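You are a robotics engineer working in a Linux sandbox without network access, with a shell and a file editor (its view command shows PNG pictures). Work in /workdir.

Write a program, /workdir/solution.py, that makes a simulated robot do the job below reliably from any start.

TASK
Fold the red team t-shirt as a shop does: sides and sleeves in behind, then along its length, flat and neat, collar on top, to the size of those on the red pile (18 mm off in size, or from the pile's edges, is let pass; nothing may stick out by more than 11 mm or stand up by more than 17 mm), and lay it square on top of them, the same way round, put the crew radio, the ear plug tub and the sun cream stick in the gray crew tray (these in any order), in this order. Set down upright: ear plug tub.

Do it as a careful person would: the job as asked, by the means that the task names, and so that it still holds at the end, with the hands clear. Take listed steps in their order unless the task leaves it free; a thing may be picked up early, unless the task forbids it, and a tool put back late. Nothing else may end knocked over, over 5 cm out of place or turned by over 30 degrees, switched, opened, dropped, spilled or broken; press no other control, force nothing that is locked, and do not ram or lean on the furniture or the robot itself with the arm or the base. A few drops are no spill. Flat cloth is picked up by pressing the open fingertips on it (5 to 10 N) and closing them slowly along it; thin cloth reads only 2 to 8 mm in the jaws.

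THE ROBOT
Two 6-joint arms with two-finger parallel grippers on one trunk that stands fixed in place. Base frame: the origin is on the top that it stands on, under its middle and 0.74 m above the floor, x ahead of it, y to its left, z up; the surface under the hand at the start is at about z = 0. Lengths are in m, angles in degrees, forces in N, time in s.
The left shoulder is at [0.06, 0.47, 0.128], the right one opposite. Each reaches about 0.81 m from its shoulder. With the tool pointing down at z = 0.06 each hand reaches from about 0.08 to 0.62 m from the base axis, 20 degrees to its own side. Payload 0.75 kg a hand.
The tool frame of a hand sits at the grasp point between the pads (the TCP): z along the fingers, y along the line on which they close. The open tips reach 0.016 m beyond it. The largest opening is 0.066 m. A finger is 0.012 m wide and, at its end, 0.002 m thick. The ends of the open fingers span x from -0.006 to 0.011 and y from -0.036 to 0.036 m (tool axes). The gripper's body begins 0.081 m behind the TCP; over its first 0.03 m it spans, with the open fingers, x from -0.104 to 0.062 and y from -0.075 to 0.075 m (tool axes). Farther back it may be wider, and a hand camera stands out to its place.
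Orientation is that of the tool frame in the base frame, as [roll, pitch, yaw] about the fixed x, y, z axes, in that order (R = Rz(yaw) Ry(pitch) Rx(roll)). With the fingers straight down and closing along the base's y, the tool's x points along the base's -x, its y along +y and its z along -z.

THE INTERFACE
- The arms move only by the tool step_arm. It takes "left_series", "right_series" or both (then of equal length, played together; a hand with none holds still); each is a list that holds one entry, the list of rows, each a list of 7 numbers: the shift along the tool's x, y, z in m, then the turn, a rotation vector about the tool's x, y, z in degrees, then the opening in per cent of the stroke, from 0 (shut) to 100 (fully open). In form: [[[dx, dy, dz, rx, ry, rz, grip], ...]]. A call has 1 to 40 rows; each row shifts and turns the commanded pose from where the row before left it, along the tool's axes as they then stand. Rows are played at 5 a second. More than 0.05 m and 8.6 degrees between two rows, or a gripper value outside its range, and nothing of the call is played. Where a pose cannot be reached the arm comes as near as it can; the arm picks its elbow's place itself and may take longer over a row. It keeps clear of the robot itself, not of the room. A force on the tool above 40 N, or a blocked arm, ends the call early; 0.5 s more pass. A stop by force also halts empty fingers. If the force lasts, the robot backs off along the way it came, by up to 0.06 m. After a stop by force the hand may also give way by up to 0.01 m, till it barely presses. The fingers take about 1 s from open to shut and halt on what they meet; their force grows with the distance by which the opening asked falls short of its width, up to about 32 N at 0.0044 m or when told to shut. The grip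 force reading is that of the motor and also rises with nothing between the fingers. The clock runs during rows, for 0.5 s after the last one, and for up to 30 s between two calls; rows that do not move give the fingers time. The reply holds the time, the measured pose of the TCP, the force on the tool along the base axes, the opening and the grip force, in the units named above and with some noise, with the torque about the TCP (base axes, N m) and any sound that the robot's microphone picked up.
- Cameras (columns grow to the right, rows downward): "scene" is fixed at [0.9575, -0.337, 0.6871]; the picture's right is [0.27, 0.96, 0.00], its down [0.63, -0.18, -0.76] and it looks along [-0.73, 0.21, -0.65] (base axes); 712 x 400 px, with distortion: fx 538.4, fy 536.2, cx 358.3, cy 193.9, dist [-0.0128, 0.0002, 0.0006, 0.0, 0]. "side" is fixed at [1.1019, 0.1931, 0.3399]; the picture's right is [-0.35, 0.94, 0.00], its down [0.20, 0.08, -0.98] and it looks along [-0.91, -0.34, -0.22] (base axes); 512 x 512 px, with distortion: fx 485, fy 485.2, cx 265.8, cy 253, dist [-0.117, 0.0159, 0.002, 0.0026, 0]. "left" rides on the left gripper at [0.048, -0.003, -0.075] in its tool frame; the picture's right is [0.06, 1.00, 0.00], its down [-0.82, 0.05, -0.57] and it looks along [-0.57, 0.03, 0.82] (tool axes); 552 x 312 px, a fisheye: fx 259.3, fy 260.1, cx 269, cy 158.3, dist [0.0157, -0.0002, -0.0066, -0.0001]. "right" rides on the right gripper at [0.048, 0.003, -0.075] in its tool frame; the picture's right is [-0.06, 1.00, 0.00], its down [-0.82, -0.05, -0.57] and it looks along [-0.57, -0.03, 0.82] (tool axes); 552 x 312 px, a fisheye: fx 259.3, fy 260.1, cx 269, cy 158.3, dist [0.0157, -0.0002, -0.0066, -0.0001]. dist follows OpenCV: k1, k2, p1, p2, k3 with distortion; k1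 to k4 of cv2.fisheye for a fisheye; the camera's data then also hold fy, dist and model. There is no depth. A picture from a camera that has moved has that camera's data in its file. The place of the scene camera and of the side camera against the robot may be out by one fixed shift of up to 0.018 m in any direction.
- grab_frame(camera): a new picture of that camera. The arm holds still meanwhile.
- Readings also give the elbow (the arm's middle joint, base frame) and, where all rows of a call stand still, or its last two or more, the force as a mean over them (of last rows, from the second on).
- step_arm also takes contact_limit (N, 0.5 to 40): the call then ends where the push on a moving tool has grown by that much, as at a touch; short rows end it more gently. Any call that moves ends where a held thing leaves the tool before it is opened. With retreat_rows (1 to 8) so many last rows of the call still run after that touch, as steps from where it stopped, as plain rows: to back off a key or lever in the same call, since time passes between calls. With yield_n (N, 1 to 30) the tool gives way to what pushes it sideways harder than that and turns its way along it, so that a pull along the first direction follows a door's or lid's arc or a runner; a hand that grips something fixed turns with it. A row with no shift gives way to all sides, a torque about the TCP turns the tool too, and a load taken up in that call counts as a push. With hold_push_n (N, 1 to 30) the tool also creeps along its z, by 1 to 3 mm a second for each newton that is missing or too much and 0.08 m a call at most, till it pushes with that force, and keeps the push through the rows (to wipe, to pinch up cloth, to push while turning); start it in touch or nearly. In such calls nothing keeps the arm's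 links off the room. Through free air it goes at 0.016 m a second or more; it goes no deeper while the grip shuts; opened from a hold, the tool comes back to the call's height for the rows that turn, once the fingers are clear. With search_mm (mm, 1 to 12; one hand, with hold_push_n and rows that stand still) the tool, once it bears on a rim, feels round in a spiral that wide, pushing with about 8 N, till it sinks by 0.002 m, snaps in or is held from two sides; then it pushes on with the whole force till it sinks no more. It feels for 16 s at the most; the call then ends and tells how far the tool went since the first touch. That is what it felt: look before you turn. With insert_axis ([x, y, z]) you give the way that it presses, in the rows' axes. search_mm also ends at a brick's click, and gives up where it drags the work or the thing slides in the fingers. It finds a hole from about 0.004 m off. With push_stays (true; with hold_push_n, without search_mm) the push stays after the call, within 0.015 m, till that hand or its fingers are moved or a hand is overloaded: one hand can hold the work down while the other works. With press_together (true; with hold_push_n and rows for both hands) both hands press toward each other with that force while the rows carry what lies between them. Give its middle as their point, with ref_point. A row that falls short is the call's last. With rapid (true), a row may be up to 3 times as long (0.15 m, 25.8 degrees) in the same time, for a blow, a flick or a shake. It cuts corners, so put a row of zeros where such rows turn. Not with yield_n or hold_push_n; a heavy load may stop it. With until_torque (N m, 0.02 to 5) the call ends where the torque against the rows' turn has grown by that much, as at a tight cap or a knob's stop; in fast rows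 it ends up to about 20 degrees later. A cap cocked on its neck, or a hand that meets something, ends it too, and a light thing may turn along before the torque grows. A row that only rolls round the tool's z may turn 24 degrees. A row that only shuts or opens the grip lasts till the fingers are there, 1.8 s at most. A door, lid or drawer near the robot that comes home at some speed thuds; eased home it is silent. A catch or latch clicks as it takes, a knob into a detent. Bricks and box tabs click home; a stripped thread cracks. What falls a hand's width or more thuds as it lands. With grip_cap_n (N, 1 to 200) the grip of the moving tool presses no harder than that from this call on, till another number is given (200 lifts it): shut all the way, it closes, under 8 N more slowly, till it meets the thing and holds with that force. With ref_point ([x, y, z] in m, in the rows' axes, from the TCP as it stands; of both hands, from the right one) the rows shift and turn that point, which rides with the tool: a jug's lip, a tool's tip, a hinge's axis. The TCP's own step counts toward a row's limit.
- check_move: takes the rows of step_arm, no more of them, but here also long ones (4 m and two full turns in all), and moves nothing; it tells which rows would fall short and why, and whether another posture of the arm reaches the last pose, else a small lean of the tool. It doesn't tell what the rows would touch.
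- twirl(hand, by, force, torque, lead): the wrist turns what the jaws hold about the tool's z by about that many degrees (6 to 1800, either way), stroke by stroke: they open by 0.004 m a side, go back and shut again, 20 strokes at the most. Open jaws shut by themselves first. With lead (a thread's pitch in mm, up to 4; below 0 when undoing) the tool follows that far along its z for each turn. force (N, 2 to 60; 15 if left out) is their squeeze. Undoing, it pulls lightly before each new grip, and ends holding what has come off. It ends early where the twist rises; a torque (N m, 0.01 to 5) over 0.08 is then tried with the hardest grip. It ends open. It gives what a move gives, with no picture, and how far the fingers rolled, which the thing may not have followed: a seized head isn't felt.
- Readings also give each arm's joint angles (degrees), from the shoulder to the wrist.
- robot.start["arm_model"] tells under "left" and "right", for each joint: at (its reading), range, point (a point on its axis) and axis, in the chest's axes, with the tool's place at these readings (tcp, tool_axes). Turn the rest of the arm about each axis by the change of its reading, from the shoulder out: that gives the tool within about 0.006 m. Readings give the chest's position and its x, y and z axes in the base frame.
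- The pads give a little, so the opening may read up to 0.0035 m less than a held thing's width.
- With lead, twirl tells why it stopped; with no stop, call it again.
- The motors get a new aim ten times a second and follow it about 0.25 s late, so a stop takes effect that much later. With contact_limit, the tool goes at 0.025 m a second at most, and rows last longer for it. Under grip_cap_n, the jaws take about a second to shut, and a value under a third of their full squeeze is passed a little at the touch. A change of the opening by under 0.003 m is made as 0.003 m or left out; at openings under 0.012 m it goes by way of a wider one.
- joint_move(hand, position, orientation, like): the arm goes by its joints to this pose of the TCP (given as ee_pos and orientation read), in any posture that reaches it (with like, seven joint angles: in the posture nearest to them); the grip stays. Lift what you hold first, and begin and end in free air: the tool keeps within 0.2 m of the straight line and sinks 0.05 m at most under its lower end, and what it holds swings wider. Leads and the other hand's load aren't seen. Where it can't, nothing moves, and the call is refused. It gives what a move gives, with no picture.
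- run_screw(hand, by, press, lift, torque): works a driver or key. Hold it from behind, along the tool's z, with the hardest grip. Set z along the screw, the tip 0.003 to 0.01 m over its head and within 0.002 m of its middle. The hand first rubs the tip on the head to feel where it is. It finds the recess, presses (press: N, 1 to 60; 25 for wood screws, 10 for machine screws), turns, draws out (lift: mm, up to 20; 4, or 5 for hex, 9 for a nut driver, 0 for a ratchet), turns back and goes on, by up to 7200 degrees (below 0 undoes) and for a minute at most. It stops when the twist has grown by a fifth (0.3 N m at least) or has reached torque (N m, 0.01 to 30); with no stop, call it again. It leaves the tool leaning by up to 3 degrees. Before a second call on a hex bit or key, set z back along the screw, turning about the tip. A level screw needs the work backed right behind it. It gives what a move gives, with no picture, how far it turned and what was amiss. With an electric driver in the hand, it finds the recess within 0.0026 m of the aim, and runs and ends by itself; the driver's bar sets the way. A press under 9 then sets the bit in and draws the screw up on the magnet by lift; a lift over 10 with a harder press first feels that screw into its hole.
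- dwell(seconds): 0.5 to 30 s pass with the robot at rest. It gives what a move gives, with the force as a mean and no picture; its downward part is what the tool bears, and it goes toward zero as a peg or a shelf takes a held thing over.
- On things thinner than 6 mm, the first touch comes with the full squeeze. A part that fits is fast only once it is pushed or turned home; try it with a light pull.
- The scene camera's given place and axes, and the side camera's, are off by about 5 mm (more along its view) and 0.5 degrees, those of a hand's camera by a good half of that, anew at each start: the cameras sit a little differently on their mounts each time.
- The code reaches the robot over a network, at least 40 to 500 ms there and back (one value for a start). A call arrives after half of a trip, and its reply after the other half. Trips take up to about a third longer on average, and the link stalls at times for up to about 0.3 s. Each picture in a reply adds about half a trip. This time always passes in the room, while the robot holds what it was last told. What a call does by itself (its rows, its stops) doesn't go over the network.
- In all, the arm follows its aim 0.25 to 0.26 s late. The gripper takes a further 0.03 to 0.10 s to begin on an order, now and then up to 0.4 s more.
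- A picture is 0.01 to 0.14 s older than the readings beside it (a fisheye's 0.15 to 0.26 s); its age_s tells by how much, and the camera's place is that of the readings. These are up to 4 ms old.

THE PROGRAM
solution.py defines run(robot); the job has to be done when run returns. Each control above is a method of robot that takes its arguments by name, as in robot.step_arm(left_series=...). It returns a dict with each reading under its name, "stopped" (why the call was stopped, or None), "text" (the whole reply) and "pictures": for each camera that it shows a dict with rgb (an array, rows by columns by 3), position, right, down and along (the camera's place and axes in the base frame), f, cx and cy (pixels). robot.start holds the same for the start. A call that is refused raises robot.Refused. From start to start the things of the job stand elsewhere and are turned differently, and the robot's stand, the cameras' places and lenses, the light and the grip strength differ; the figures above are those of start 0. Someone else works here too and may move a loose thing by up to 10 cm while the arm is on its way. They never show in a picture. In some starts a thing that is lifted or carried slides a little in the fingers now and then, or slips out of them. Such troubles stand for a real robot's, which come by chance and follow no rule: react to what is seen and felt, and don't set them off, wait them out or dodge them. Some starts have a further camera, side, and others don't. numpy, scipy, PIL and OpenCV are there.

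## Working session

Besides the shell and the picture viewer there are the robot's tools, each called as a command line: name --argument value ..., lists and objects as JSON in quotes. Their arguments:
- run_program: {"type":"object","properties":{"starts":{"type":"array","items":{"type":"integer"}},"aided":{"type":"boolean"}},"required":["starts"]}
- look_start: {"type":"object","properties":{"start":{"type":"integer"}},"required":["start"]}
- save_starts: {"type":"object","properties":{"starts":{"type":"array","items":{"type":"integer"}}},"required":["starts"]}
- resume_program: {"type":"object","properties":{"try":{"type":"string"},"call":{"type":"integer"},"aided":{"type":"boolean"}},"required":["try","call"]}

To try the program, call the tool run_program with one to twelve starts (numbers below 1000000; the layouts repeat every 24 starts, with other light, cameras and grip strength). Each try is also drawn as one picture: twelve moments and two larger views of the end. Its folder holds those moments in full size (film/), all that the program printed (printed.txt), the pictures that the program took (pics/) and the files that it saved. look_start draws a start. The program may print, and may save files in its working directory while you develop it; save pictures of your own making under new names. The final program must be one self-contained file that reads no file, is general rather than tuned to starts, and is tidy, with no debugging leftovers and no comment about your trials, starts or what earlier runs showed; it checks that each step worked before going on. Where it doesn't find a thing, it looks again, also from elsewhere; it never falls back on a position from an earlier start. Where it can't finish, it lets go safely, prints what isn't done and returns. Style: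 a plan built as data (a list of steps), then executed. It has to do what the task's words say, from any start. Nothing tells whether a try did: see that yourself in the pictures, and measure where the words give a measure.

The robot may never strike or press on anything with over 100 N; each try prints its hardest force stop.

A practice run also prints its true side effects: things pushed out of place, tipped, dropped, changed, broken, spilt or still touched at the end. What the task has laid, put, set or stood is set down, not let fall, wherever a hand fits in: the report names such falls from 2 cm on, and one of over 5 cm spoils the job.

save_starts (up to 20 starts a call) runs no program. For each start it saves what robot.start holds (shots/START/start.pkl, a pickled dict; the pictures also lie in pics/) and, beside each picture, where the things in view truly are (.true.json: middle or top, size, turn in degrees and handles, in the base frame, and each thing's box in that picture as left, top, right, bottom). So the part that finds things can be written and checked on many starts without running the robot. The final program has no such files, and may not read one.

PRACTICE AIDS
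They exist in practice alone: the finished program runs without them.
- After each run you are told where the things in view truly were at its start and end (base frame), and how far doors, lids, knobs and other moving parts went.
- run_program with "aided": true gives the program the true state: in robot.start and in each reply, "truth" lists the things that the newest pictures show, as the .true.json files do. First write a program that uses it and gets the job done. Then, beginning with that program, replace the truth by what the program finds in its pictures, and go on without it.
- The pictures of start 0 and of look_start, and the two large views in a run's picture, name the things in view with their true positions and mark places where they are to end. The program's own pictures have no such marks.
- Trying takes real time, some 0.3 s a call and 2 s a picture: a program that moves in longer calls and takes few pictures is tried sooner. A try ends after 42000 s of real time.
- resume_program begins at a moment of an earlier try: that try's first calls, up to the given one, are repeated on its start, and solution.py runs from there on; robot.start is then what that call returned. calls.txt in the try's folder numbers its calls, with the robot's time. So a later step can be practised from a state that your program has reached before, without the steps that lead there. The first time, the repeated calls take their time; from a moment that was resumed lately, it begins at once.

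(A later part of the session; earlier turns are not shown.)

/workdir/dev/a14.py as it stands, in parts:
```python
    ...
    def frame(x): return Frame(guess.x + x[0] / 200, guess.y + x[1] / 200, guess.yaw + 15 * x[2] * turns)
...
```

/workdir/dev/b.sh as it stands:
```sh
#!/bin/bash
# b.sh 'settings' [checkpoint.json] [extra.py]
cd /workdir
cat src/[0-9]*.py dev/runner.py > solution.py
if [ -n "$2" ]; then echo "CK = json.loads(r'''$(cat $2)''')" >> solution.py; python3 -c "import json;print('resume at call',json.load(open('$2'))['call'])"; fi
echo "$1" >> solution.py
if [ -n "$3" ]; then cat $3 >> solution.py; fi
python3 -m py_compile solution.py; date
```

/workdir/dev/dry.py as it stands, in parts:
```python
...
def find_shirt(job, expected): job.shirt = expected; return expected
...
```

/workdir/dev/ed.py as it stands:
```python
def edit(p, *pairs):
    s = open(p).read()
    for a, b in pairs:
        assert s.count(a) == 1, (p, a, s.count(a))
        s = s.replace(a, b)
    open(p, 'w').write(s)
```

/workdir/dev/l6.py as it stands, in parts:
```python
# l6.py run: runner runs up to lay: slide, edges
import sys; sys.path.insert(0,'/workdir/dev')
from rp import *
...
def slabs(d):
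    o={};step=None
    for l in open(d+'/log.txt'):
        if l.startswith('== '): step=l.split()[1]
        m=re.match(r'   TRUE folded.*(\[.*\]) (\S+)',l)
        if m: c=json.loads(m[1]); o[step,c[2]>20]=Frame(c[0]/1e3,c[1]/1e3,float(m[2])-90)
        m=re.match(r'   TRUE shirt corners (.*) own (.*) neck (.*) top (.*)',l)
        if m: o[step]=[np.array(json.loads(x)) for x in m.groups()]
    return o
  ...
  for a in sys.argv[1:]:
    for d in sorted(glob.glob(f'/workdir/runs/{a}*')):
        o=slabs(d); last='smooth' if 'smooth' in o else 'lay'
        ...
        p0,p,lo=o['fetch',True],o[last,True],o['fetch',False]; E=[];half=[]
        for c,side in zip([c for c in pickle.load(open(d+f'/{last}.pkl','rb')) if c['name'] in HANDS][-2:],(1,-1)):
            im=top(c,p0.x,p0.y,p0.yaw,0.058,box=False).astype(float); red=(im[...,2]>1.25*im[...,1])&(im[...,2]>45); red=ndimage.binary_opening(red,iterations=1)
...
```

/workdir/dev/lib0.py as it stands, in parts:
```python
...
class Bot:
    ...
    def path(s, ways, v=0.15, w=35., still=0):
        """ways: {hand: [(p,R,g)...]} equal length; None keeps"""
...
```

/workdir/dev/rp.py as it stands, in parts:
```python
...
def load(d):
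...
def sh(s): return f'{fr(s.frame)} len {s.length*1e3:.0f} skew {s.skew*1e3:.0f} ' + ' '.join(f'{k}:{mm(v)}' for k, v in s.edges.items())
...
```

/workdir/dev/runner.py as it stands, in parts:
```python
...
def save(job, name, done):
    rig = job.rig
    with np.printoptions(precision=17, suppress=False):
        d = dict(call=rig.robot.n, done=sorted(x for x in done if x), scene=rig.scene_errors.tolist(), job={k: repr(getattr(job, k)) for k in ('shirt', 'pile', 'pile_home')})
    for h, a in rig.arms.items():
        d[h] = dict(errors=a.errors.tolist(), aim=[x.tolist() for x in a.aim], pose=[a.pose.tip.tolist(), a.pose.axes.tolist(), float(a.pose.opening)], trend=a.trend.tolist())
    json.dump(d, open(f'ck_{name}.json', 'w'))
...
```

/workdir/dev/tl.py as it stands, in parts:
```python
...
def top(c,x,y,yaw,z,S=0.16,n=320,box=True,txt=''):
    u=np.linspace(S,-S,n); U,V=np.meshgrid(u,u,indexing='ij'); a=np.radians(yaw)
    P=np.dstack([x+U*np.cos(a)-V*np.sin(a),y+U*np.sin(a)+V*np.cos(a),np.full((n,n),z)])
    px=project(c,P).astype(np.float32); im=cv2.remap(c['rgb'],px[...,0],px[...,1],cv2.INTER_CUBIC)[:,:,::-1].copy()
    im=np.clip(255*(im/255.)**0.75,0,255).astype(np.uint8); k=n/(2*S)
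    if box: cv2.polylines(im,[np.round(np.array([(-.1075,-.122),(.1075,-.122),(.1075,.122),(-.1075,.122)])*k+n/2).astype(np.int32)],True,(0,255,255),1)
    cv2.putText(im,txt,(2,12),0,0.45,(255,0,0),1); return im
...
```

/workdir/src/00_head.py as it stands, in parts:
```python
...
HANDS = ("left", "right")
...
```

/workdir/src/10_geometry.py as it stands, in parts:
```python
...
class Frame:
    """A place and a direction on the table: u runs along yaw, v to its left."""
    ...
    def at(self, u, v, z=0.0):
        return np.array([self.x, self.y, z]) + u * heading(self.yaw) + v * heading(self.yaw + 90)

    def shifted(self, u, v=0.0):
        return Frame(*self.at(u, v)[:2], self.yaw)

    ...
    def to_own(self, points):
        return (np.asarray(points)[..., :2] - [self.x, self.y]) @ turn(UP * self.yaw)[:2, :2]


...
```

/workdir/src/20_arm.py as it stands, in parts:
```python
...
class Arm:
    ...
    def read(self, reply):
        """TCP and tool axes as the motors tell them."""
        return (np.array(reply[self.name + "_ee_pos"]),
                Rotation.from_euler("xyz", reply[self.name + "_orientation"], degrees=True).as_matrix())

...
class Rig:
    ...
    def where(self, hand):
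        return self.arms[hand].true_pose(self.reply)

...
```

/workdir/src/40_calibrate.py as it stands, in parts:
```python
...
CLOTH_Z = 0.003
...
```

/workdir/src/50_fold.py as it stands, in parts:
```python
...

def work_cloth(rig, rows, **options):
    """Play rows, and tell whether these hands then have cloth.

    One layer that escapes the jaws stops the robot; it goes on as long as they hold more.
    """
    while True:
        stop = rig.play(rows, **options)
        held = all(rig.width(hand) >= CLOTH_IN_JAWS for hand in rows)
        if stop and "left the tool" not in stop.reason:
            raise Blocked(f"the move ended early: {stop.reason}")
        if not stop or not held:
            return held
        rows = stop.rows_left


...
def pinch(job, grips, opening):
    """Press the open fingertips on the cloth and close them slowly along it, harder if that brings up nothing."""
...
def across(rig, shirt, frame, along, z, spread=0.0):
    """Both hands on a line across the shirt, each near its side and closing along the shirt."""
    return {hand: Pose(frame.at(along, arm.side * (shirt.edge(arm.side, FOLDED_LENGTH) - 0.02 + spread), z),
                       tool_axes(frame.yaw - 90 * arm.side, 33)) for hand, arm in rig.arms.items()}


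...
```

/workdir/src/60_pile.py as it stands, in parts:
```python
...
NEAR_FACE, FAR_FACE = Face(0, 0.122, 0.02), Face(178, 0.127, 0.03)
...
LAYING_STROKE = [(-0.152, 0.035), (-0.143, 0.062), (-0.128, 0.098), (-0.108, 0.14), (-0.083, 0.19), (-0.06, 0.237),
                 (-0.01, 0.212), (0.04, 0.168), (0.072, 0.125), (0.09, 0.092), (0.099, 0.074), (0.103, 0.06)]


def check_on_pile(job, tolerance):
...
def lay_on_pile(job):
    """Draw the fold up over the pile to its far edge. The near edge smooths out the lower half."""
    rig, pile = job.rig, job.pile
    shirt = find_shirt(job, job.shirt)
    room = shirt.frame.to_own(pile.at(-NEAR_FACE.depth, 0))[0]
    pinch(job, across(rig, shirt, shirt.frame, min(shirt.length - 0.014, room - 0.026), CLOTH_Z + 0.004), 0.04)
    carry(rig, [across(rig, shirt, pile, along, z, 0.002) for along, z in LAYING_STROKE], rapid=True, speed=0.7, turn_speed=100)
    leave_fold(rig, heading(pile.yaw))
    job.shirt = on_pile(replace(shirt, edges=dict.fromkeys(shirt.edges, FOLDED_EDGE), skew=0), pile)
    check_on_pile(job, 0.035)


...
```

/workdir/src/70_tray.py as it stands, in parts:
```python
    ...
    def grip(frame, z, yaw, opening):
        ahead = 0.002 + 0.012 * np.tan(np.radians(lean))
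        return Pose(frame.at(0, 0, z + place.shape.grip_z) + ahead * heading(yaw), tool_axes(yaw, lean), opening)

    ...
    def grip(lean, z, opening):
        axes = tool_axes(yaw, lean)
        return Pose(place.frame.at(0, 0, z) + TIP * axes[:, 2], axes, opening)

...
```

```bash
cd /workdir && export OMP_NUM_THREADS=1 && cat > dev/sh.py <<'EOF'
# sh.py RUNS: shear between the halves after the lay
import sys; sys.path.insert(0,'/workdir/dev')
from rp import *
from l6 import slabs
from tl import top
import re
def fits(d):
    o={};step=None;grip={}
    for l in open(d+'/log.txt'):
        if l.startswith('== '): step=l.split()[1]
        m=re.match(r'   shirt fit   \((\S+),(\S+),(\S+)\) len (\S+) skew (\S+) -1:(\[.*\]) 1:(\[.*\]) misfit',l)
        if m: o.setdefault(step,[]).append(dict(f=Frame(float(m[1])/1e3,float(m[2])/1e3,float(m[3])),len=float(m[4]),skew=float(m[5]),r=json.loads(m[6]),l=json.loads(m[7])))
        m=re.findall(r'[lr] (\[[^\]]*\]) e\S+ \S+ \S+ F\S+ \S+ \S+ w(\S+)',l)
        if len(m)==2 and 'work_cloth' in l: grip.setdefault(step,[]).append([(np.array(json.loads(a))/1e3,float(w)) for a,w in m])
    return o,grip
rows=[]
for a in sys.argv[1:]:
  for d in sorted(glob.glob(f'/workdir/runs/{a}*')):
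    try:
        o=slabs(d); F,G=fits(d); last='smooth' if 'smooth' in o else 'lay'; p0=o['fetch',True]; E=[]
        for c,side in zip([c for c in pickle.load(open(d+f'/{last}.pkl','rb')) if c['name'] in HANDS][-2:],(1,-1)):
            im=top(c,p0.x,p0.y,p0.yaw,0.058,box=False).astype(float); red=(im[...,2]>1.25*im[...,1])&(im[...,2]>45); red=ndimage.binary_opening(red,iterations=1)
            red=red[:,:160] if side>0 else red[:,:159:-1]
            e=np.where(red.any(1),160-red.argmax(1),0); E.append(int(e[200:285].max()))
    except Exception as e: print(d,repr(e)); continue
    def nh(s,f): return f.to_own(s[2]/1e3)[1]*1e3, f.to_own(s[1][:2]/1e3)[:,1].mean()*1e3
    f0=F['left'][-1]; n0,h0=nh(o['left'],f0['f']); f1=F['length'][-1]; n1,h1=nh(o['length'],f1['f']); n2,h2=nh(o[last],p0); f2=F['lay'][0]
    g1,g2=G['length'][0],G['lay'][-2]
    du1=(f0['f'].to_own(g1[0][0])-f0['f'].to_own(g1[1][0]))[0]*1e3; du2=(f1['f'].to_own(g2[0][0])-f1['f'].to_own(g2[1][0]))[0]*1e3
    sl=lambda s:(s[1][3][1]-s[1][2][1])
    r=[sum(E),f0['l'][0]+f0['r'][0],n2-n0,h2-h0,n1-n0,h1-h0,du1,du2,f0['f'].yaw,f1['f'].yaw,f2['f'].yaw,p0.yaw,f0['skew'],f1['skew'],g1[0][1],g1[1][1],g2[0][1],g2[1][1],sl(o['left']),sl(o['length']),sl(o[last])]
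    rows.append(r); print(d[-12:].replace('_start','/'),' '.join(f'{x:5.1f}' if i in (8,9,10,11,14,15,16,17) else f'{x:4.0f}' for i,x in enumerate(r)))
names='w w0 neck hem neck1 hem1 du1 du2 yaw0 yaw1 yaw2 yawp skew0 skew1 gl1 gr1 gl2 gr2 sl0 sl1 sl2'.split()
print(names); R=np.array(rows); shear=R[:,2]-R[:,3]
print('mean',np.round(R.mean(0),1).tolist()); print('sd',np.round(R.std(0),1).tolist()); print('shear',shear.mean(),shear.std())
print('corr w',{n:round(np.corrcoef(R[:,0],R[:,i])[0,1],2).item() for i,n in enumerate(names)},np.corrcoef(R[:,0],abs(shear))[0,1])
print('corr shear',{n:round(np.corrcoef(shear,R[:,i])[0,1],2).item() for i,n in enumerate(names)})
np.save('/tmp/sh.npy',R)
EOF
python dev/sh.py 098 106 112 123
```

```text
/workdir/runs/098_start253 FileNotFoundError(2, 'No such file or directory')
/workdir/runs/098_start254 FileNotFoundError(2, 'No such file or directory')
/workdir/runs/098_start258 FileNotFoundError(2, 'No such file or directory')
/workdir/runs/098_start262 FileNotFoundError(2, 'No such file or directory')
/workdir/runs/098_start265 FileNotFoundError(2, 'No such file or directory')
/workdir/runs/098_start266 FileNotFoundError(2, 'No such file or directory')
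/workdir/runs/098_start267 FileNotFoundError(2, 'No such file or directory')
/workdir/runs/098_start268 FileNotFoundError(2, 'No such file or directory')
/workdir/runs/098_start270 FileNotFoundError(2, 'No such file or directory')
/workdir/runs/098_start271 FileNotFoundError(2, 'No such file or directory')
/workdir/runs/098_start273 FileNotFoundError(2, 'No such file or directory')
/workdir/runs/098_start275 FileNotFoundError(2, 'No such file or directory')
106/133  211  187    9    9   -6   -9   -0    3   1.1   0.0  -0.6   3.0   -4   -5  15.5  15.0   4.8   3.4  125  125  127
106/146  221  192   -6   10   -3    7   -1   -3   0.5  -1.0   0.4   1.0   -2   -3   4.6   6.7   4.1   7.3  115  113  112
106/155  212  191  -16   -6   -5    0    1    0   0.3   0.0  -0.5   3.0   -3   -3  29.5  29.1   3.4   6.5  134  128  131
106/156  216  188    3    5   -0   -3    0    0  -0.0  -1.5  -1.5   1.0   -2   -3  15.8  15.4   6.0   5.5  143  137  132
106/160  217  196   -7    9   -2    7    0    4   0.1   0.3   0.3   2.0   -4    1   4.9   6.9   6.7   5.7  115  117  118
106/171  217  200   -5    3   -2   -6    1    2   1.6  -0.2  -0.5   1.0    4   -6   6.9   4.5   5.1   5.1  118  115  114
106/179  215  188  -10    7   -6    1    2    3   0.7  -4.0  -4.4  -3.0   -2   -5   4.7   7.5   4.3   6.3  137  133  133
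106/181  217  187  -10   12   -4    0   -1    1   0.3  -2.2  -2.4  -1.0   -3    1   5.4   4.3   4.3   6.3  143  146  145
106/190  215  188   -2    5   -3    5    3    0   0.2   1.7   2.0   2.0   -4    4  29.0  29.7   6.9   5.3  109  114  113
106/195  210  200   -3    6   -3    4    2    2   2.3   1.7   1.8   2.0   -2   -0  15.0  14.8   6.3   6.8  124  124  123
106/218  223  189  -23  -12   -7   -3    1    3   0.1  -3.4  -4.3  -3.0   -1   -9  29.6  29.4   3.1   6.8  141  137  138
106/223  215  191  -12    1   -5    1   -2    3   0.6  -3.3  -4.2  -1.0   -3   -5   4.1   6.8   4.8   5.8   46   51   52
112/146  213  182   -7    3   -2    9    0   -1  -0.0  -1.8  -1.5  -1.0   -2   -5  13.2  12.7   5.1   7.3  135  138  133
112/155  219  195  -12   -2   -5    3   -1   -3   1.1  -0.6  -0.9   2.0    4   -3  22.9  20.1   1.9   6.8  125  120  121
112/156  215  198    2    6   -4   -2   -0    2   0.3  -2.0  -2.4  -1.0   -1   -2   6.0   4.3   6.2   6.5  120  118  116
112/160  226  193   14   13    1    5    2    1   0.1   1.2   1.1   3.0   -4    5  15.5  15.8   5.7   5.7  113  116  113
112/171  231  193  -23   14   -2   17    3   -2   0.9   5.4   5.4   5.0    2    5   4.2   6.6   7.0   6.0   87   89   90
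112/179  222  181   14   11   -2    0    0    3   0.9  -0.7  -1.7  -1.0   -1   -3  29.0  30.0   3.0   6.5  131  140  132
112/181  211  192    5    6   -1    5    1   -1   0.6  -0.0  -0.2   1.0   -1    0  15.7  13.5   4.3   5.9  101  106  108
112/190  226  190   15   26   -1    8    4   -2   0.3   0.3   0.2   4.0   -5   -0  22.8  22.8   6.6   6.3  132  127  124
112/195  215  197    2   -5   -2   -4   -3    1   1.6   0.9   0.8   1.0    2   -1   6.1   4.4   5.1   6.8  115  117  115
112/218  226  199    5   11   -3    9   -1   -2   1.4   0.2  -0.2   0.0    1   -0   6.5   4.7   7.3   7.5  108  106   97
112/221  218  190    3    0   -8   -3   -1    1   0.6  -3.9  -4.4  -4.0   -3   -5   6.6   5.3   4.8   4.2  123  128  120
112/223  222  203   -9    5   -1   -0   -1   -2   2.3   0.5   1.3   3.0    1   -5  13.6  13.6   5.1   5.4  107  106  107
123/133  212  182   -9   -1   -7   -4    3    4   0.5  -3.2  -4.0  -2.0   -0   -3   6.4   7.0   4.8   6.7  133  136  135
123/146  213  182   11    1   -2   -3   -1    1  -0.4  -1.6  -1.8  -1.0   -2   -1   7.0   5.9   6.7   7.3  136  135  125
123/156  230  197  -14    0   -2   -7   -1    2   1.3  -0.1  -0.7  -1.0    0   -3   4.3   4.6   4.8   6.2   99   98   94
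123/160  228  190  -20   -8   -0    8    1    2  -0.8   0.7   0.7   3.0   -5    3  15.1  15.7   2.0   6.0  112  119  108
123/171  229  195  -10   17   -6    2    3    5   1.2   0.0  -0.9   3.0    2   -4   6.5   6.1   5.3   3.2  103  112   95
123/190  219  197   -8   11   -4    5    1   -2   1.3  -0.1   0.0   2.0   -3   -2  22.4  22.8   4.6   5.9  126  127  120
123/195  210  179   -5    5  -10    3   -1    1   1.3  -3.2  -3.1  -4.0   -2   -7   5.1   7.5   5.3   6.1  141  149  144
123/218  213  192    0    6   -4   -2    0   -0   0.9  -0.2   0.1   0.0    1   -2   4.7   6.0   4.9   6.2  126  126  117
123/221  232  201   -4   13   -5    4    1   -2   0.8  -0.6  -0.2  -1.0   -0   -3  15.4  15.8   6.2   6.4  104   99   90
123/223  214  187    4   11   -1    6   -0   -2   1.1   2.7   2.8   4.0   -4    2   7.1   4.4   5.8   6.5  107  110  107
123/278  237  188   26  -19   -2    5   -3   -8   2.3   0.7   3.0  -2.0   -0   -1  13.7  12.6   4.2   4.8  131  132  100
123/281  220  189   -9   12   -5    1    0    4   1.8   0.2  -0.3   0.0   -1   -3  14.4  16.1   4.4   3.8  112  118  116
['w', 'w0', 'neck', 'hem', 'neck1', 'hem1', 'du1', 'du2', 'yaw0', 'yaw1', 'yaw2', 'yawp', 'skew0', 'skew1', 'gl1', 'gr1', 'gl2', 'gr2', 'sl0', 'sl1', 'sl2']
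mean [219.2, 191.4, -3.0, 5.2, -3.4, 1.9, 0.4, 0.5, 0.8, -0.5, -0.6, 0.6, -1.3, -2.0, 12.5, 12.5, 5.0, 6.0, 118.8, 119.8, 115.7]
sd [7.0, 5.9, 10.9, 8.3, 2.4, 5.2, 1.7, 2.6, 0.7, 1.9, 2.2, 2.3, 2.3, 3.2, 8.1, 8.1, 1.3, 1.0, 18.5, 17.8, 17.9]
shear -8.237980313370901 12.85176554263009
corr w {'w': 1.0, 'w0': 0.3, 'neck': 0.02, 'hem': 0.02, 'neck1': 0.26, 'hem1': 0.34, 'du1': 0.09, 'du2': -0.34, 'yaw0': 0.13, 'yaw1': 0.33, 'yaw2': 0.37, 'yawp': 0.13, 'skew0': 0.21, 'skew1': 0.22, 'gl1': 0.05, 'gr1': 0.06, 'gl2': -0.02, 'gr2': -0.16, 'sl0': -0.24, 'sl1': -0.26, 'sl2': -0.46} 0.6071719968744782
corr shear {'w': 0.0, 'w0': -0.23, 'neck': 0.77, 'hem': -0.54, 'neck1': 0.2, 'hem1': -0.26, 'du1': -0.45, 'du2': -0.37, 'yaw0': 0.13, 'yaw1': -0.1, 'yaw2': 0.02, 'yawp': -0.3, 'skew0': -0.04, 'skew1': -0.02, 'gl1': 0.12, 'gr1': 0.05, 'gl2': -0.08, 'gr2': -0.02, 'sl0': 0.27, 'sl1': 0.27, 'sl2': 0.08}
```

```bash
cd /workdir && export OMP_NUM_THREADS=1 && ls runs | cut -c1-3 | uniq -c | tail -60 | awk '$1>3{printf "%s(%s) ",$2,$1}'; ls runs/076_start1* -d | head -3; ls $(ls runs/076_start1* -d | head -1); cat > /tmp/r.py <<'EOF'
import numpy as np
R=np.load('/tmp/sh.npy'); names='w w0 neck hem neck1 hem1 du1 du2 yaw0 yaw1 yaw2 yawp skew0 skew1 gl1 gr1 gl2 gr2 sl0 sl1 sl2'.split()
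D=dict(zip(names,R.T)); D['sh']=D['neck']-D['hem']; D['sh1']=D['neck1']-D['hem1']; D['run']=np.arange(len(R))//12; D['one']=np.ones(len(R))
def reg(y,xs,m=None):
    m=np.ones(len(R),bool) if m is None else m
    X=np.stack([eval(x,{'abs':abs},D) for x in xs+['one']],1)[m]; Y=eval(y,{},D)[m]; b=np.linalg.lstsq(X,Y,rcond=None)[0]; r=Y-X@b; s=np.sqrt(r@r/(len(Y)-len(b))); se=s*np.sqrt(np.diag(np.linalg.inv(X.T@X)))
    print(y,f'sd {Y.std():.1f} -> {s:.1f}:',', '.join(f'{x} {v:.2f}±{e:.2f}' for x,v,e in zip(xs+['c'],b,se)))
m=D['sh']<40
for mm in (None,m):
  reg('sh',['du1','du2'],mm); reg('sh',['du1','du2','yawp-yaw1','gl2-gr2','yaw0','yaw1-yaw0','skew1'],mm); reg('sh',['sh1','du2','yawp-yaw1','yaw1-yaw0'],mm)
reg('sh',['du1','du2','sl0','yaw0','run'],m)
reg('w',['abs(sh)','w0','run']); reg('w',['abs(sh)','w0','sl1-sl2']); reg('w',['abs(sh)','w0','sl1-sl2'],m)
reg('(neck+hem)/2',['yawp-yaw1','gl2-gr2','du2','skew1','run'],m)
for k in range(3): print(k,[round(float(D[x][(D['run']==k)&m].mean()),1) for x in ('sh','w','w0','sl1','sl2')])
EOF
python /tmp/r.py
```

```text
068(6) 069(12) 070(12) 071(12) 072(12) 074(12) 075(12) 076(12) 077(12) 086(12) 087(12) 096(12) 097(12) 098(12) 099(12) 106(12) 112(12) 123(12) runs/076_start168
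runs/076_start171
runs/076_start178
calls.txt
ck_fetch.json
ck_lay.json
ck_left.json
ck_length.json
ck_pile.json
ck_right.json
ck_shirt.json
ck_smooth.json
fetch.pkl
film.png
lay.pkl
left.pkl
length.pkl
log.txt
pile.pkl
printed.txt
right.pkl
shirt.pkl
smooth.pkl
solution.py
sh sd 12.9 -> 11.4: du1 -2.95±1.16, du2 -1.37±0.76, c -6.38±1.98
sh sd 12.9 -> 11.7: du1 -2.53±1.40, du2 -1.45±0.89, yawp-yaw1 -2.15±1.62, gl2-gr2 0.72±1.34, yaw0 -1.88±3.27, yaw1-yaw0 -1.55±1.97, skew1 0.60±1.12, c -2.88±4.67
sh sd 12.9 -> 9.8: sh1 1.34±0.35, du2 -2.46±0.70, yawp-yaw1 -2.85±1.25, yaw1-yaw0 -0.70±0.94, c 2.19±3.32
sh sd 9.4 -> 9.1: du1 -2.05±0.95, du2 0.40±0.73, c -9.11±1.70
sh sd 9.4 -> 9.6: du1 -2.17±1.15, du2 0.29±0.86, yawp-yaw1 -0.35±1.41, gl2-gr2 0.17±1.11, yaw0 -2.94±2.69, yaw1-yaw0 -0.74±1.63, skew1 0.39±0.92, c -6.31±3.93
sh sd 9.4 -> 8.2: sh1 1.13±0.30, du2 -0.83±0.72, yawp-yaw1 -0.98±1.15, yaw1-yaw0 -0.34±0.79, c -2.50±3.03
sh sd 9.4 -> 9.0: du1 -2.33±0.95, du2 0.41±0.72, sl0 0.13±0.08, yaw0 -2.33±2.27, run 0.37±1.90, c -23.14±10.66
w sd 7.0 -> 5.3: abs(sh) 0.40±0.10, w0 0.34±0.15, run 2.04±1.11, c 146.56±28.61
w sd 7.0 -> 4.9: abs(sh) 0.30±0.10, w0 0.38±0.14, sl1-sl2 0.42±0.14, c 141.94±26.77
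w sd 6.4 -> 4.9: abs(sh) 0.34±0.11, w0 0.37±0.14, sl1-sl2 0.52±0.19, c 143.18±26.96
(neck+hem)/2 sd 7.3 -> 6.6: yawp-yaw1 0.56±0.96, gl2-gr2 2.16±0.71, du2 -0.75±0.57, skew1 0.28±0.37, run 0.64±1.46, c 2.99±2.58
0 [-11.0, 215.8, 191.4, 120.0, 119.8]
1 [-6.5, 220.3, 192.8, 117.6, 114.7]
2 [-11.9, 220.0, 190.1, 120.8, 113.7]
```

```bash
cd /workdir && export OMP_NUM_THREADS=1 && python dev/sh.py 072 074 076 086 106 112 123 > /tmp/sh.txt; grep -c Error /tmp/sh.txt; grep Error /tmp/sh.txt | cut -c1-100 | sed -n '1p;$p'; grep "^0" /tmp/sh.txt | awk '{printf "%s:w%s,sh%d,du%d/%d  ",$1,$2,$4-$5,$8,$9} NR%4==0{print ""}'; tail -5 /tmp/sh.txt;  python /tmp/r.py
```

```text
0
072/180:w236,sh-34,du1/-1  072/181:w224,sh-14,du-1/0  072/182:w228,sh-14,du0/2  072/183:w246,sh4,du-2/-2  
072/184:w231,sh-6,du3/3  072/185:w234,sh4,du1/0  072/186:w236,sh-19,du-1/0  072/187:w248,sh-34,du2/1  
072/188:w233,sh-1,du1/0  072/189:w238,sh-2,du0/-2  072/190:w226,sh-19,du0/2  072/191:w237,sh2,du1/2  
074/168:w266,sh23,du-3/1  074/169:w245,sh-2,du-2/1  074/170:w231,sh6,du-2/-1  074/171:w263,sh-31,du2/3  
074/172:w251,sh-18,du-1/1  074/173:w231,sh-4,du0/-1  074/174:w235,sh6,du4/-1  074/175:w242,sh-1,du-1/0  
074/176:w231,sh-11,du-2/-2  074/177:w238,sh-4,du4/2  074/178:w244,sh-19,du0/0  074/179:w240,sh-7,du1/-2  
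076/168:w227,sh9,du2/3  076/171:w224,sh-15,du0/0  076/178:w240,sh-19,du-1/2  076/179:w239,sh-20,du1/-1  
076/180:w223,sh-11,du2/2  076/181:w231,sh-1,du1/1  076/182:w213,sh-18,du-3/1  076/183:w224,sh11,du0/0  
076/184:w221,sh-5,du2/1  076/185:w230,sh-1,du-1/0  076/186:w226,sh-17,du0/-2  076/187:w231,sh27,du1/3  
086/204:w212,sh-7,du-1/3  086/205:w235,sh-11,du-2/1  086/206:w219,sh-17,du-1/-1  086/207:w238,sh-29,du1/1  
086/208:w225,sh-28,du1/-1  086/209:w222,sh-19,du1/-1  086/210:w222,sh-7,du-3/0  086/211:w224,sh7,du2/-5  
086/212:w219,sh0,du3/1  086/213:w243,sh-34,du0/3  086/214:w214,sh-19,du1/3  086/215:w223,sh-18,du4/-1  
mean [226.8, 196.5, -4.5, 4.2, -2.9, 2.3, 0.4, 0.5, 0.8, -0.3, -0.4, 0.8, -1.5, -1.6, 11.0, 11.0, 5.1, 5.7, 113.3, 113.8, 95.5]
sd [11.7, 8.7, 10.1, 9.8, 2.6, 6.0, 1.7, 2.1, 0.9, 1.7, 1.9, 2.3, 2.5, 3.3, 7.0, 6.7, 1.2, 1.1, 18.0, 18.9, 28.4]
shear -8.725224244569304 13.372493852947336
corr w {'w': 1.0, 'w0': 0.67, 'neck': -0.07, 'hem': -0.04, 'neck1': 0.17, 'hem1': -0.01, 'du1': -0.03, 'du2': -0.07, 'yaw0': 0.1, 'yaw1': 0.12, 'yaw2': 0.15, 'yawp': 0.08, 'skew0': -0.02, 'skew1': 0.01, 'gl1': -0.26, 'gr1': -0.24, 'gl2': -0.01, 'gr2': -0.25, 'sl0': -0.32, 'sl1': -0.37, 'sl2': -0.79} 0.32140031906072997
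corr shear {'w': -0.03, 'w0': -0.02, 'neck': 0.69, 'hem': -0.66, 'neck1': 0.22, 'hem1': -0.21, 'du1': -0.21, 'du2': -0.22, 'yaw0': 0.03, 'yaw1': -0.07, 'yaw2': -0.02, 'yawp': -0.1, 'skew0': -0.1, 'skew1': -0.06, 'gl1': 0.11, 'gr1': 0.08, 'gl2': -0.06, 'gr2': 0.02, 'sl0': -0.01, 'sl1': -0.01, 'sl2': -0.07}
sh sd 13.4 -> 13.1: du1 -1.41±0.87, du2 -1.18±0.68, c -7.61±1.49
sh sd 13.4 -> 13.4: du1 -1.15±0.95, du2 -1.33±0.74, yawp-yaw1 -0.37±1.03, gl2-gr2 -0.18±0.96, yaw0 -0.46±1.78, yaw1-yaw0 -0.84±1.45, skew1 0.00±0.77, c -7.89±2.57
sh sd 13.4 -> 12.5: sh1 0.79±0.24, du2 -1.87±0.67, yawp-yaw1 -0.03±0.96, yaw1-yaw0 -0.83±0.81, c -4.56±2.33
sh sd 12.1 -> 12.2: du1 -1.02±0.82, du2 -0.08±0.70, c -8.91±1.43
sh sd 12.1 -> 12.5: du1 -0.93±0.89, du2 -0.19±0.75, yawp-yaw1 0.58±0.99, gl2-gr2 -0.25±0.90, yaw0 -1.53±1.68, yaw1-yaw0 -0.21±1.36, skew1 -0.28±0.72, c -9.22±2.42
sh sd 12.1 -> 11.5: sh1 0.79±0.22, du2 -0.68±0.69, yawp-yaw1 0.88±0.92, yaw1-yaw0 -0.42±0.76, c -6.42±2.20
sh sd 12.1 -> 12.4: du1 -1.09±0.84, du2 -0.05±0.71, sl0 -0.04±0.08, yaw0 -1.04±1.59, run -0.16±0.73, c -2.92±8.95
w sd 11.7 -> 7.7: abs(sh) 0.38±0.09, w0 0.63±0.13, run -1.73±0.56, c 103.67±26.33
w sd 11.7 -> 5.0: abs(sh) 0.20±0.06, w0 0.49±0.07, sl1-sl2 0.40±0.03, c 120.13±13.99
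w sd 11.7 -> 5.1: abs(sh) 0.19±0.06, w0 0.50±0.07, sl1-sl2 0.39±0.04, c 119.14±14.17
(neck+hem)/2 sd 7.4 -> 7.0: yawp-yaw1 0.56±0.56, gl2-gr2 1.67±0.50, du2 -0.41±0.41, skew1 0.21±0.24, run 0.85±0.39, c -1.74±1.61
0 [-11.0, 234.8, 206.7, 104.3, 74.8]
1 [-5.4, 243.1, 203.2, 104.2, 66.5]
2 [-5.0, 227.4, 200.6, 102.8, 81.3]
```

```bash
cd /workdir && export OMP_NUM_THREADS=1; cat > /tmp/n.py <<'EOF'
import sys; sys.path.insert(0,'/workdir/dev')
from rp import *
from l6 import slabs
import re
n=0
for a in '072 074 076 086 106 112 123'.split():
  for d in sorted(glob.glob(f'/workdir/runs/{a}*')):
    o=slabs(d); step=None; F={}
    for l in open(d+'/log.txt'):
        if l.startswith('== '): step=l.split()[1]
        m=re.match(r'   shirt fit   \((\S+),(\S+),(\S+)\) len (\S+) .* seen (\S+)',l)
        if m: F.setdefault(step,[]).append(np.array([float(x) for x in m.groups()]))
    mv=np.abs(np.r_[o['fetch'][2]-o['length'][2],(o['fetch'][1]-o['length'][1]).ravel()]).max(); df=F['lay'][0]-F['length'][-1]; n+=1
    if mv>2 or abs(df[1])>2 or abs(df[2])>1.1 or abs(df[3])>5 or F['lay'][0][4]<.85: print(d[-12:],'moved',mv,'dfit',np.round(df,2).tolist(),F['lay'][0][4])
print(n)
V=pickle.load(open('/workdir/runs/123_start278/lay.pkl','rb')); W=pickle.load(open('/workdir/runs/123_start278/length.pkl','rb'))
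cv2.imwrite('/workdir/view/b.png',np.vstack([np.hstack([c['rgb'][...,::-1] for c in X]) for X in (W[3:5],V[:2])]))
EOF
python /tmp/n.py; sed -n '/^def fit_outline/,/^def /p' src/30_vision.py
```

```text
074_start176 moved 0 dfit [0.0, 3.0, -0.8, 0.0, -0.06] 0.89
074_start178 moved 0 dfit [0.0, 1.0, -0.2, 0.0, -0.1] 0.84
076_start183 moved 0 dfit [0.0, 3.0, -1.0, 0.0, -0.05] 0.94
086_start204 moved 0 dfit [0.0, 2.0, -0.8, -1.0, -0.12] 0.83
086_start211 moved 0 dfit [1.0, -4.0, 1.2, -1.0, -0.04] 0.86
086_start212 moved 0 dfit [0.0, 4.0, -0.8, 0.0, 0.03] 0.96
086_start214 moved 0 dfit [0.0, 3.0, -1.2, 0.0, 0.04] 0.99
106_start133 moved 0 dfit [0.0, 3.0, -0.6, 0.0, 0.02] 0.97
106_start146 moved 0 dfit [0.0, -5.0, 1.4, 0.0, 0.02] 0.95
106_start218 moved 0 dfit [0.0, 4.0, -0.9, 0.0, 0.05] 0.93
106_start223 moved 0 dfit [-1.0, 4.0, -0.9, 0.0, 0.01] 0.95
112_start179 moved 0 dfit [0.0, 4.0, -1.0, 0.0, -0.06] 0.92
123_start171 moved 0 dfit [-1.0, 3.0, -0.9, 0.0, 0.03] 1.0
123_start278 moved 0 dfit [-1.0, -8.0, 2.3, -2.0, -0.14] 0.82
84
def fit_outline(views, colour, outline_for, start, spread):
    """Fit the values of outline_for to where the colour ends in the views.

    Also gives the median misfit in mm and the share of the outline that is seen where it should be.
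    """
    level, edges = outline_for(start)[:, 2:].mean(), []
    for view in views:
        pixels, outward = view.edge(colour)
        rays = view.rays(pixels)
        points = view.on_level(rays, level)
        outward = unit(view.on_level(view.rays(pixels + outward), level) - points)
        keep = rays @ view.place()[1][2] < -0.5
        edges.append((view, rays[keep], points[keep], outward[keep]))

    def normals(outline):
        return unit(np.roll(outline, -1, 0) - outline)[:, 1::-1] * [-1, 1]

    def pairs_at(values):
        outline = outline_for(values)
        levels = np.minimum(outline, np.roll(outline, -1, 0))[:, 2:]
        sides, crossings = [], []
        for view, rays, points, outward in edges:
            distances = side_distances(points, outline[:, :2]) + (outward @ normals(outline[:, :2]).T < 0.7)
            keep, side = distances.min(1) < 0.035, distances.argmin(1)
            sides.append(side[keep])
            crossings.append(np.stack([view.on_level(rays[keep], z) for z in levels[side[keep]].T], 1))
        return np.concatenate(sides), np.concatenate(crossings)

    def residuals_for(values):
        side, crossings = pairs_at(values)

        def residuals(values):
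            corners = outline_for(values)[:, :2]
            return 1000 * ((crossings - corners[side, None]) * normals(corners)[side, None]).sum(-1).min(1)
        return residuals

    values, misfit = robust_fit(residuals_for, start, spread, [20, 20, 14, 10, 7, 5, 4, 3, 2, 2, 1.5, 1.5])
    close = pairs_at(values)[1][np.abs(misfit) < 4].reshape(-1, 2)
    if len(close) < 20:
        return Fit(values, np.inf, 0.0)
    gaps = np.linalg.norm(points_along(outline_for(values)[:, :2])[:, None] - close, axis=-1).min(1)
    return Fit(values, np.median(np.abs(misfit)), np.mean(gaps < 0.006))


def fit_place(views, colour, outline, guess):
```

View /workdir/view/b.png

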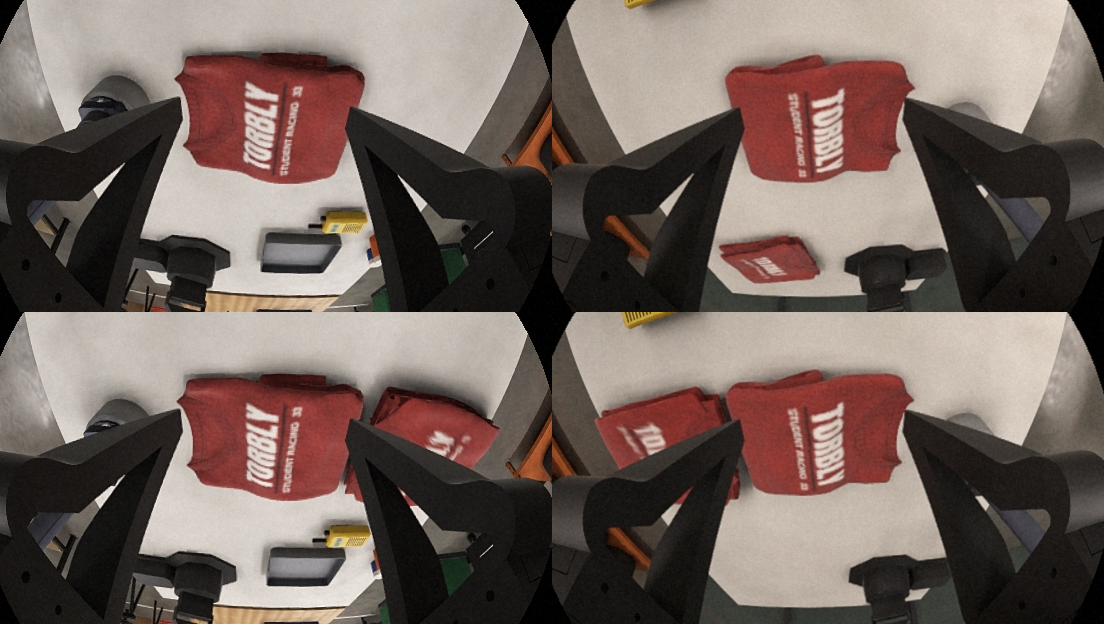

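```bash
cd /workdir && export OMP_NUM_THREADS=1 && cat > dev/sh2.py <<'EOF'
import sys; sys.path.insert(0,'/workdir/dev')
runs=sys.argv[1:]; sys.argv=sys.argv[:1]
from rp import *
from l6 import slabs
src=open('/workdir/dev/sh.py').read(); exec(src[src.index('import re'):src.index('rows=[]')])
rows=[]
for a in runs:
  for d in sorted(glob.glob(f'/workdir/runs/{a}*')):
    o=slabs(d); F,G=fits(d); p0=o['fetch',True]; f0=F['left'][-1]['f']; f1=F['length'][-1]['f']; f2=F['lay'][0]['f'] if F['lay'][0]['f'].x<.2 else f1
    def nh(s,f): return f.to_own(s[2]/1e3)[1]*1e3, f.to_own(s[1][:2]/1e3)[:,1].mean()*1e3
    n0,h0=nh(o['left'],f0); n1,h1=nh(o['length'],f0); n2,h2=nh(o['lay'],p0)
    c=f0.to_own(o['length'][0]/1e3)*1e3; far=c[np.argsort(c[:,0])[2:]]; far=far[np.argsort(-far[:,1])]
    g2=[f0.to_own(x[0])*1e3 for x in G['lay'][-2]]; g1=[f0.to_own(x[0])*1e3 for x in G['length'][-2]]; g3=[p0.to_own(x[0])*1e3 for x in G['lay'][-1]]
    rows.append(dict(run=int(a),st=int(d[-3:]),neck=n2-n0,hem=h2-h0,n1=n1-n0,h1=h1-h0,fv=far[:,1].mean(),fs=far[0,0]-far[1,0],du2=g2[0][0]-g2[1][0],v2=(g2[0][1]+g2[1][1])/2,du1=g1[0][0]-g1[1][0],v1=(g1[0][1]+g1[1][1])/2,
       du3=g3[0][0]-g3[1][0],v3=(g3[0][1]+g3[1][1])/2,y1=f1.yaw-f0.yaw,y2=f2.yaw-f0.yaw,yp=p0.yaw-f0.yaw,pv=f0.to_own(p0.at(-.12,0))[1]*1e3,gl=G['lay'][-2][0][1],gr=G['lay'][-2][1][1],gl1=G['length'][-2][0][1],gr1=G['length'][-2][1][1],y0=f0.yaw))
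D={k:np.array([r[k] for r in rows],float) for k in rows[0]}; D['sh']=D['neck']-D['hem']; D['one']=np.ones(len(rows)); pickle.dump(D,open('/tmp/D.pkl','wb'))
print(', '.join(f'{k} {v.mean():.1f}±{v.std():.1f}' for k,v in D.items()))
def reg(y,xs):
    X=np.stack([eval(x,{'abs':abs},D) for x in xs+['one']],1); Y=eval(y,{},D); b=np.linalg.lstsq(X,Y,rcond=None)[0]; r=Y-X@b; s=np.sqrt(r@r/(len(Y)-len(b))); se=s*np.sqrt(np.diag(np.linalg.inv(X.T@X)))
    print(y,f'sd {Y.std():.1f} -> {s:.1f}:',', '.join(f'{x} {v:.2f}±{e:.2f}' for x,v,e in zip(xs+['c'],b,se)))
if len(rows)>20:
  for y in ('neck','hem','sh'): reg(y,['du2','v2','du3','v3']); reg(y,['n1','h1','fs','du1','du2','v2','du3','v3','pv','gl','gr','gl1','gr1','y0'])
  reg('y1',['n1','h1','fv']); reg('v2',['n1','h1','fv']); reg('h1',['du1','gl1','gr1','y0'])
EOF
python dev/sh2.py 072 074 076 086 106 112 123
```

```text
run 92.7±19.2, st 186.4±25.6, neck -4.6±10.0, hem 4.2±9.7, n1 -0.8±4.6, h1 0.9±6.0, fv -1.5±3.3, fs -0.8±4.6, du2 3.5±5.2, v2 -1.4±3.0, du1 0.0±1.4, v1 -0.9±1.4, du3 3.3±2.2, v3 -1.7±4.1, y1 -1.1±1.7, y2 -1.2±1.9, yp 0.0±2.3, pv -4.2±6.2, gl 5.1±1.2, gr 5.7±1.1, gl1 5.5±1.2, gr1 5.8±1.2, y0 0.8±0.9, sh -8.8±13.4, one 1.0±0.0
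neck sd 10.0 -> 10.2: du2 -0.32±0.26, v2 0.29±0.40, du3 0.31±0.59, v3 0.35±0.34, c -3.58±2.07
neck sd 10.0 -> 9.0: n1 1.35±0.40, h1 0.20±0.21, fs -0.01±0.24, du1 -1.01±0.78, du2 -1.45±0.41, v2 -0.57±0.53, du3 1.02±0.57, v3 0.78±0.47, pv -0.10±0.28, gl 1.50±0.88, gr -1.08±0.99, gl1 1.70±0.93, gr1 1.13±0.98, y0 1.24±1.29, c -20.33±9.85
hem sd 9.7 -> 9.4: du2 -0.45±0.24, v2 -0.47±0.37, du3 1.56±0.55, v3 0.62±0.31, c 1.01±1.90
hem sd 9.7 -> 8.2: n1 -0.95±0.37, h1 0.77±0.20, fs 0.14±0.22, du1 -0.78±0.71, du2 0.43±0.38, v2 0.26±0.48, du3 1.09±0.52, v3 0.44±0.43, pv -0.06±0.25, gl 2.05±0.80, gr -0.69±0.90, gl1 0.10±0.85, gr1 0.03±0.89, y0 1.22±1.18, c -9.68±8.98
sh sd 13.4 -> 13.4: du2 0.13±0.35, v2 0.75±0.53, du3 -1.25±0.78, v3 -0.27±0.44, c -4.58±2.72
sh sd 13.4 -> 12.3: n1 2.30±0.55, h1 -0.58±0.29, fs -0.15±0.33, du1 -0.23±1.07, du2 -1.88±0.57, v2 -0.83±0.73, du3 -0.07±0.78, v3 0.34±0.65, pv -0.03±0.38, gl -0.54±1.20, gr -0.40±1.36, gl1 1.59±1.28, gr1 1.09±1.34, y0 0.02±1.77, c -10.65±13.51
y1 sd 1.7 -> 0.9: n1 -0.28±0.02, h1 0.07±0.02, fv 0.15±0.03, c -1.20±0.11
v2 sd 3.0 -> 2.3: n1 0.22±0.06, h1 -0.10±0.04, fv 0.40±0.08, c -0.53±0.29
h1 sd 6.0 -> 6.0: du1 0.75±0.47, gl1 -0.71±0.57, gr1 0.70±0.54, y0 -0.52±0.76, c 1.16±4.34
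```

```bash
cd /workdir
python - <<'EOF'
import sys; sys.path.insert(0,'dev')
from ed import edit
edit('src/60_pile.py',
("""                 (-0.01, 0.212), (0.04, 0.168), (0.072, 0.125), (0.09, 0.092), (0.099, 0.074), (0.103, 0.06)]
""","""                 (-0.01, 0.212), (0.04, 0.168), (0.072, 0.125), (0.09, 0.092), (0.099, 0.074), (0.103, 0.06)]
GRIP_SLANT = 1.5                # of the line on which the fold is pinched, so that both halves hang in line from it
"""),
("""    rig, pile = job.rig, job.pile
    shirt = find_shirt(job, job.shirt)
    room = shirt.frame.to_own(pile.at(-NEAR_FACE.depth, 0))[0]
    pinch(job, across(rig, shirt, shirt.frame, min(shirt.length - 0.014, room - 0.026), CLOTH_Z + 0.004), 0.04)
""","""    rig, shirt, pile = job.rig, job.shirt, job.pile
    room = shirt.frame.to_own(pile.at(-NEAR_FACE.depth, 0))[0]
    line = shirt.frame.shifted(min(shirt.length - 0.014, room - 0.026))
    pinch(job, across(rig, shirt, replace(line, yaw=line.yaw + GRIP_SLANT), 0, CLOTH_Z + 0.004), 0.04)
"""))
EOF
grep -h -A3 "== lay" runs/1{06,12,23}_start*/log.txt | grep -v guess | awk '/shirt fit/{split($3,a,/[(,]/)} /match/{split($2,b,/[(,]/); printf "%d,%d ", b[2]-a[2], b[3]-a[3]}'; echo; dev/b.sh "STOP='smooth'; SIDES=()"; export OMP_NUM_THREADS=1; timeout 500 python dev/dry.py 2>&1 | tail -5
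```

```text
4,-2 4,12 8,-1 3,3 5,2 7,-5 7,-1 8,-1 2,-1 6,1 11,-5 3,-6 6,4 5,-3 9,2 3,-3 16,-1 3,2 6,5 0,-1 2,-1 13,0 9,1 4,-4 8,0 14,10 14,2 7,-1 3,-5 4,-2 10,-2 14,-2 7,2 5,3 13,-1 7,0 
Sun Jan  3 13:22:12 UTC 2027
    fetch(0.38,0.47,13)(0.42,0.36,10)(0.43,0.31,4)(0.47,0.31,4)(0.47,0.19,2)(0.47,0.07,0)(0.47,0.05,0); 
    return(0.44,0.18,5)(0.44,0.19,5)(0.43,0.21,6)(0.40,0.40,10)(0.38,0.47,13)
23 x0 0.127 y 0.10 pile(0.429,0.519,15) pkg(0.080,0.045); 
    fetch(0.43,0.52,15)(0.45,0.40,10)(0.46,0.31,4)(0.47,0.19,3)(0.47,0.07,1)(0.47,0.05,0); 
    return(0.44,0.18,5)(0.44,0.19,5)(0.43,0.21,6)(0.44,0.40,1)(0.43,0.52,14)
```

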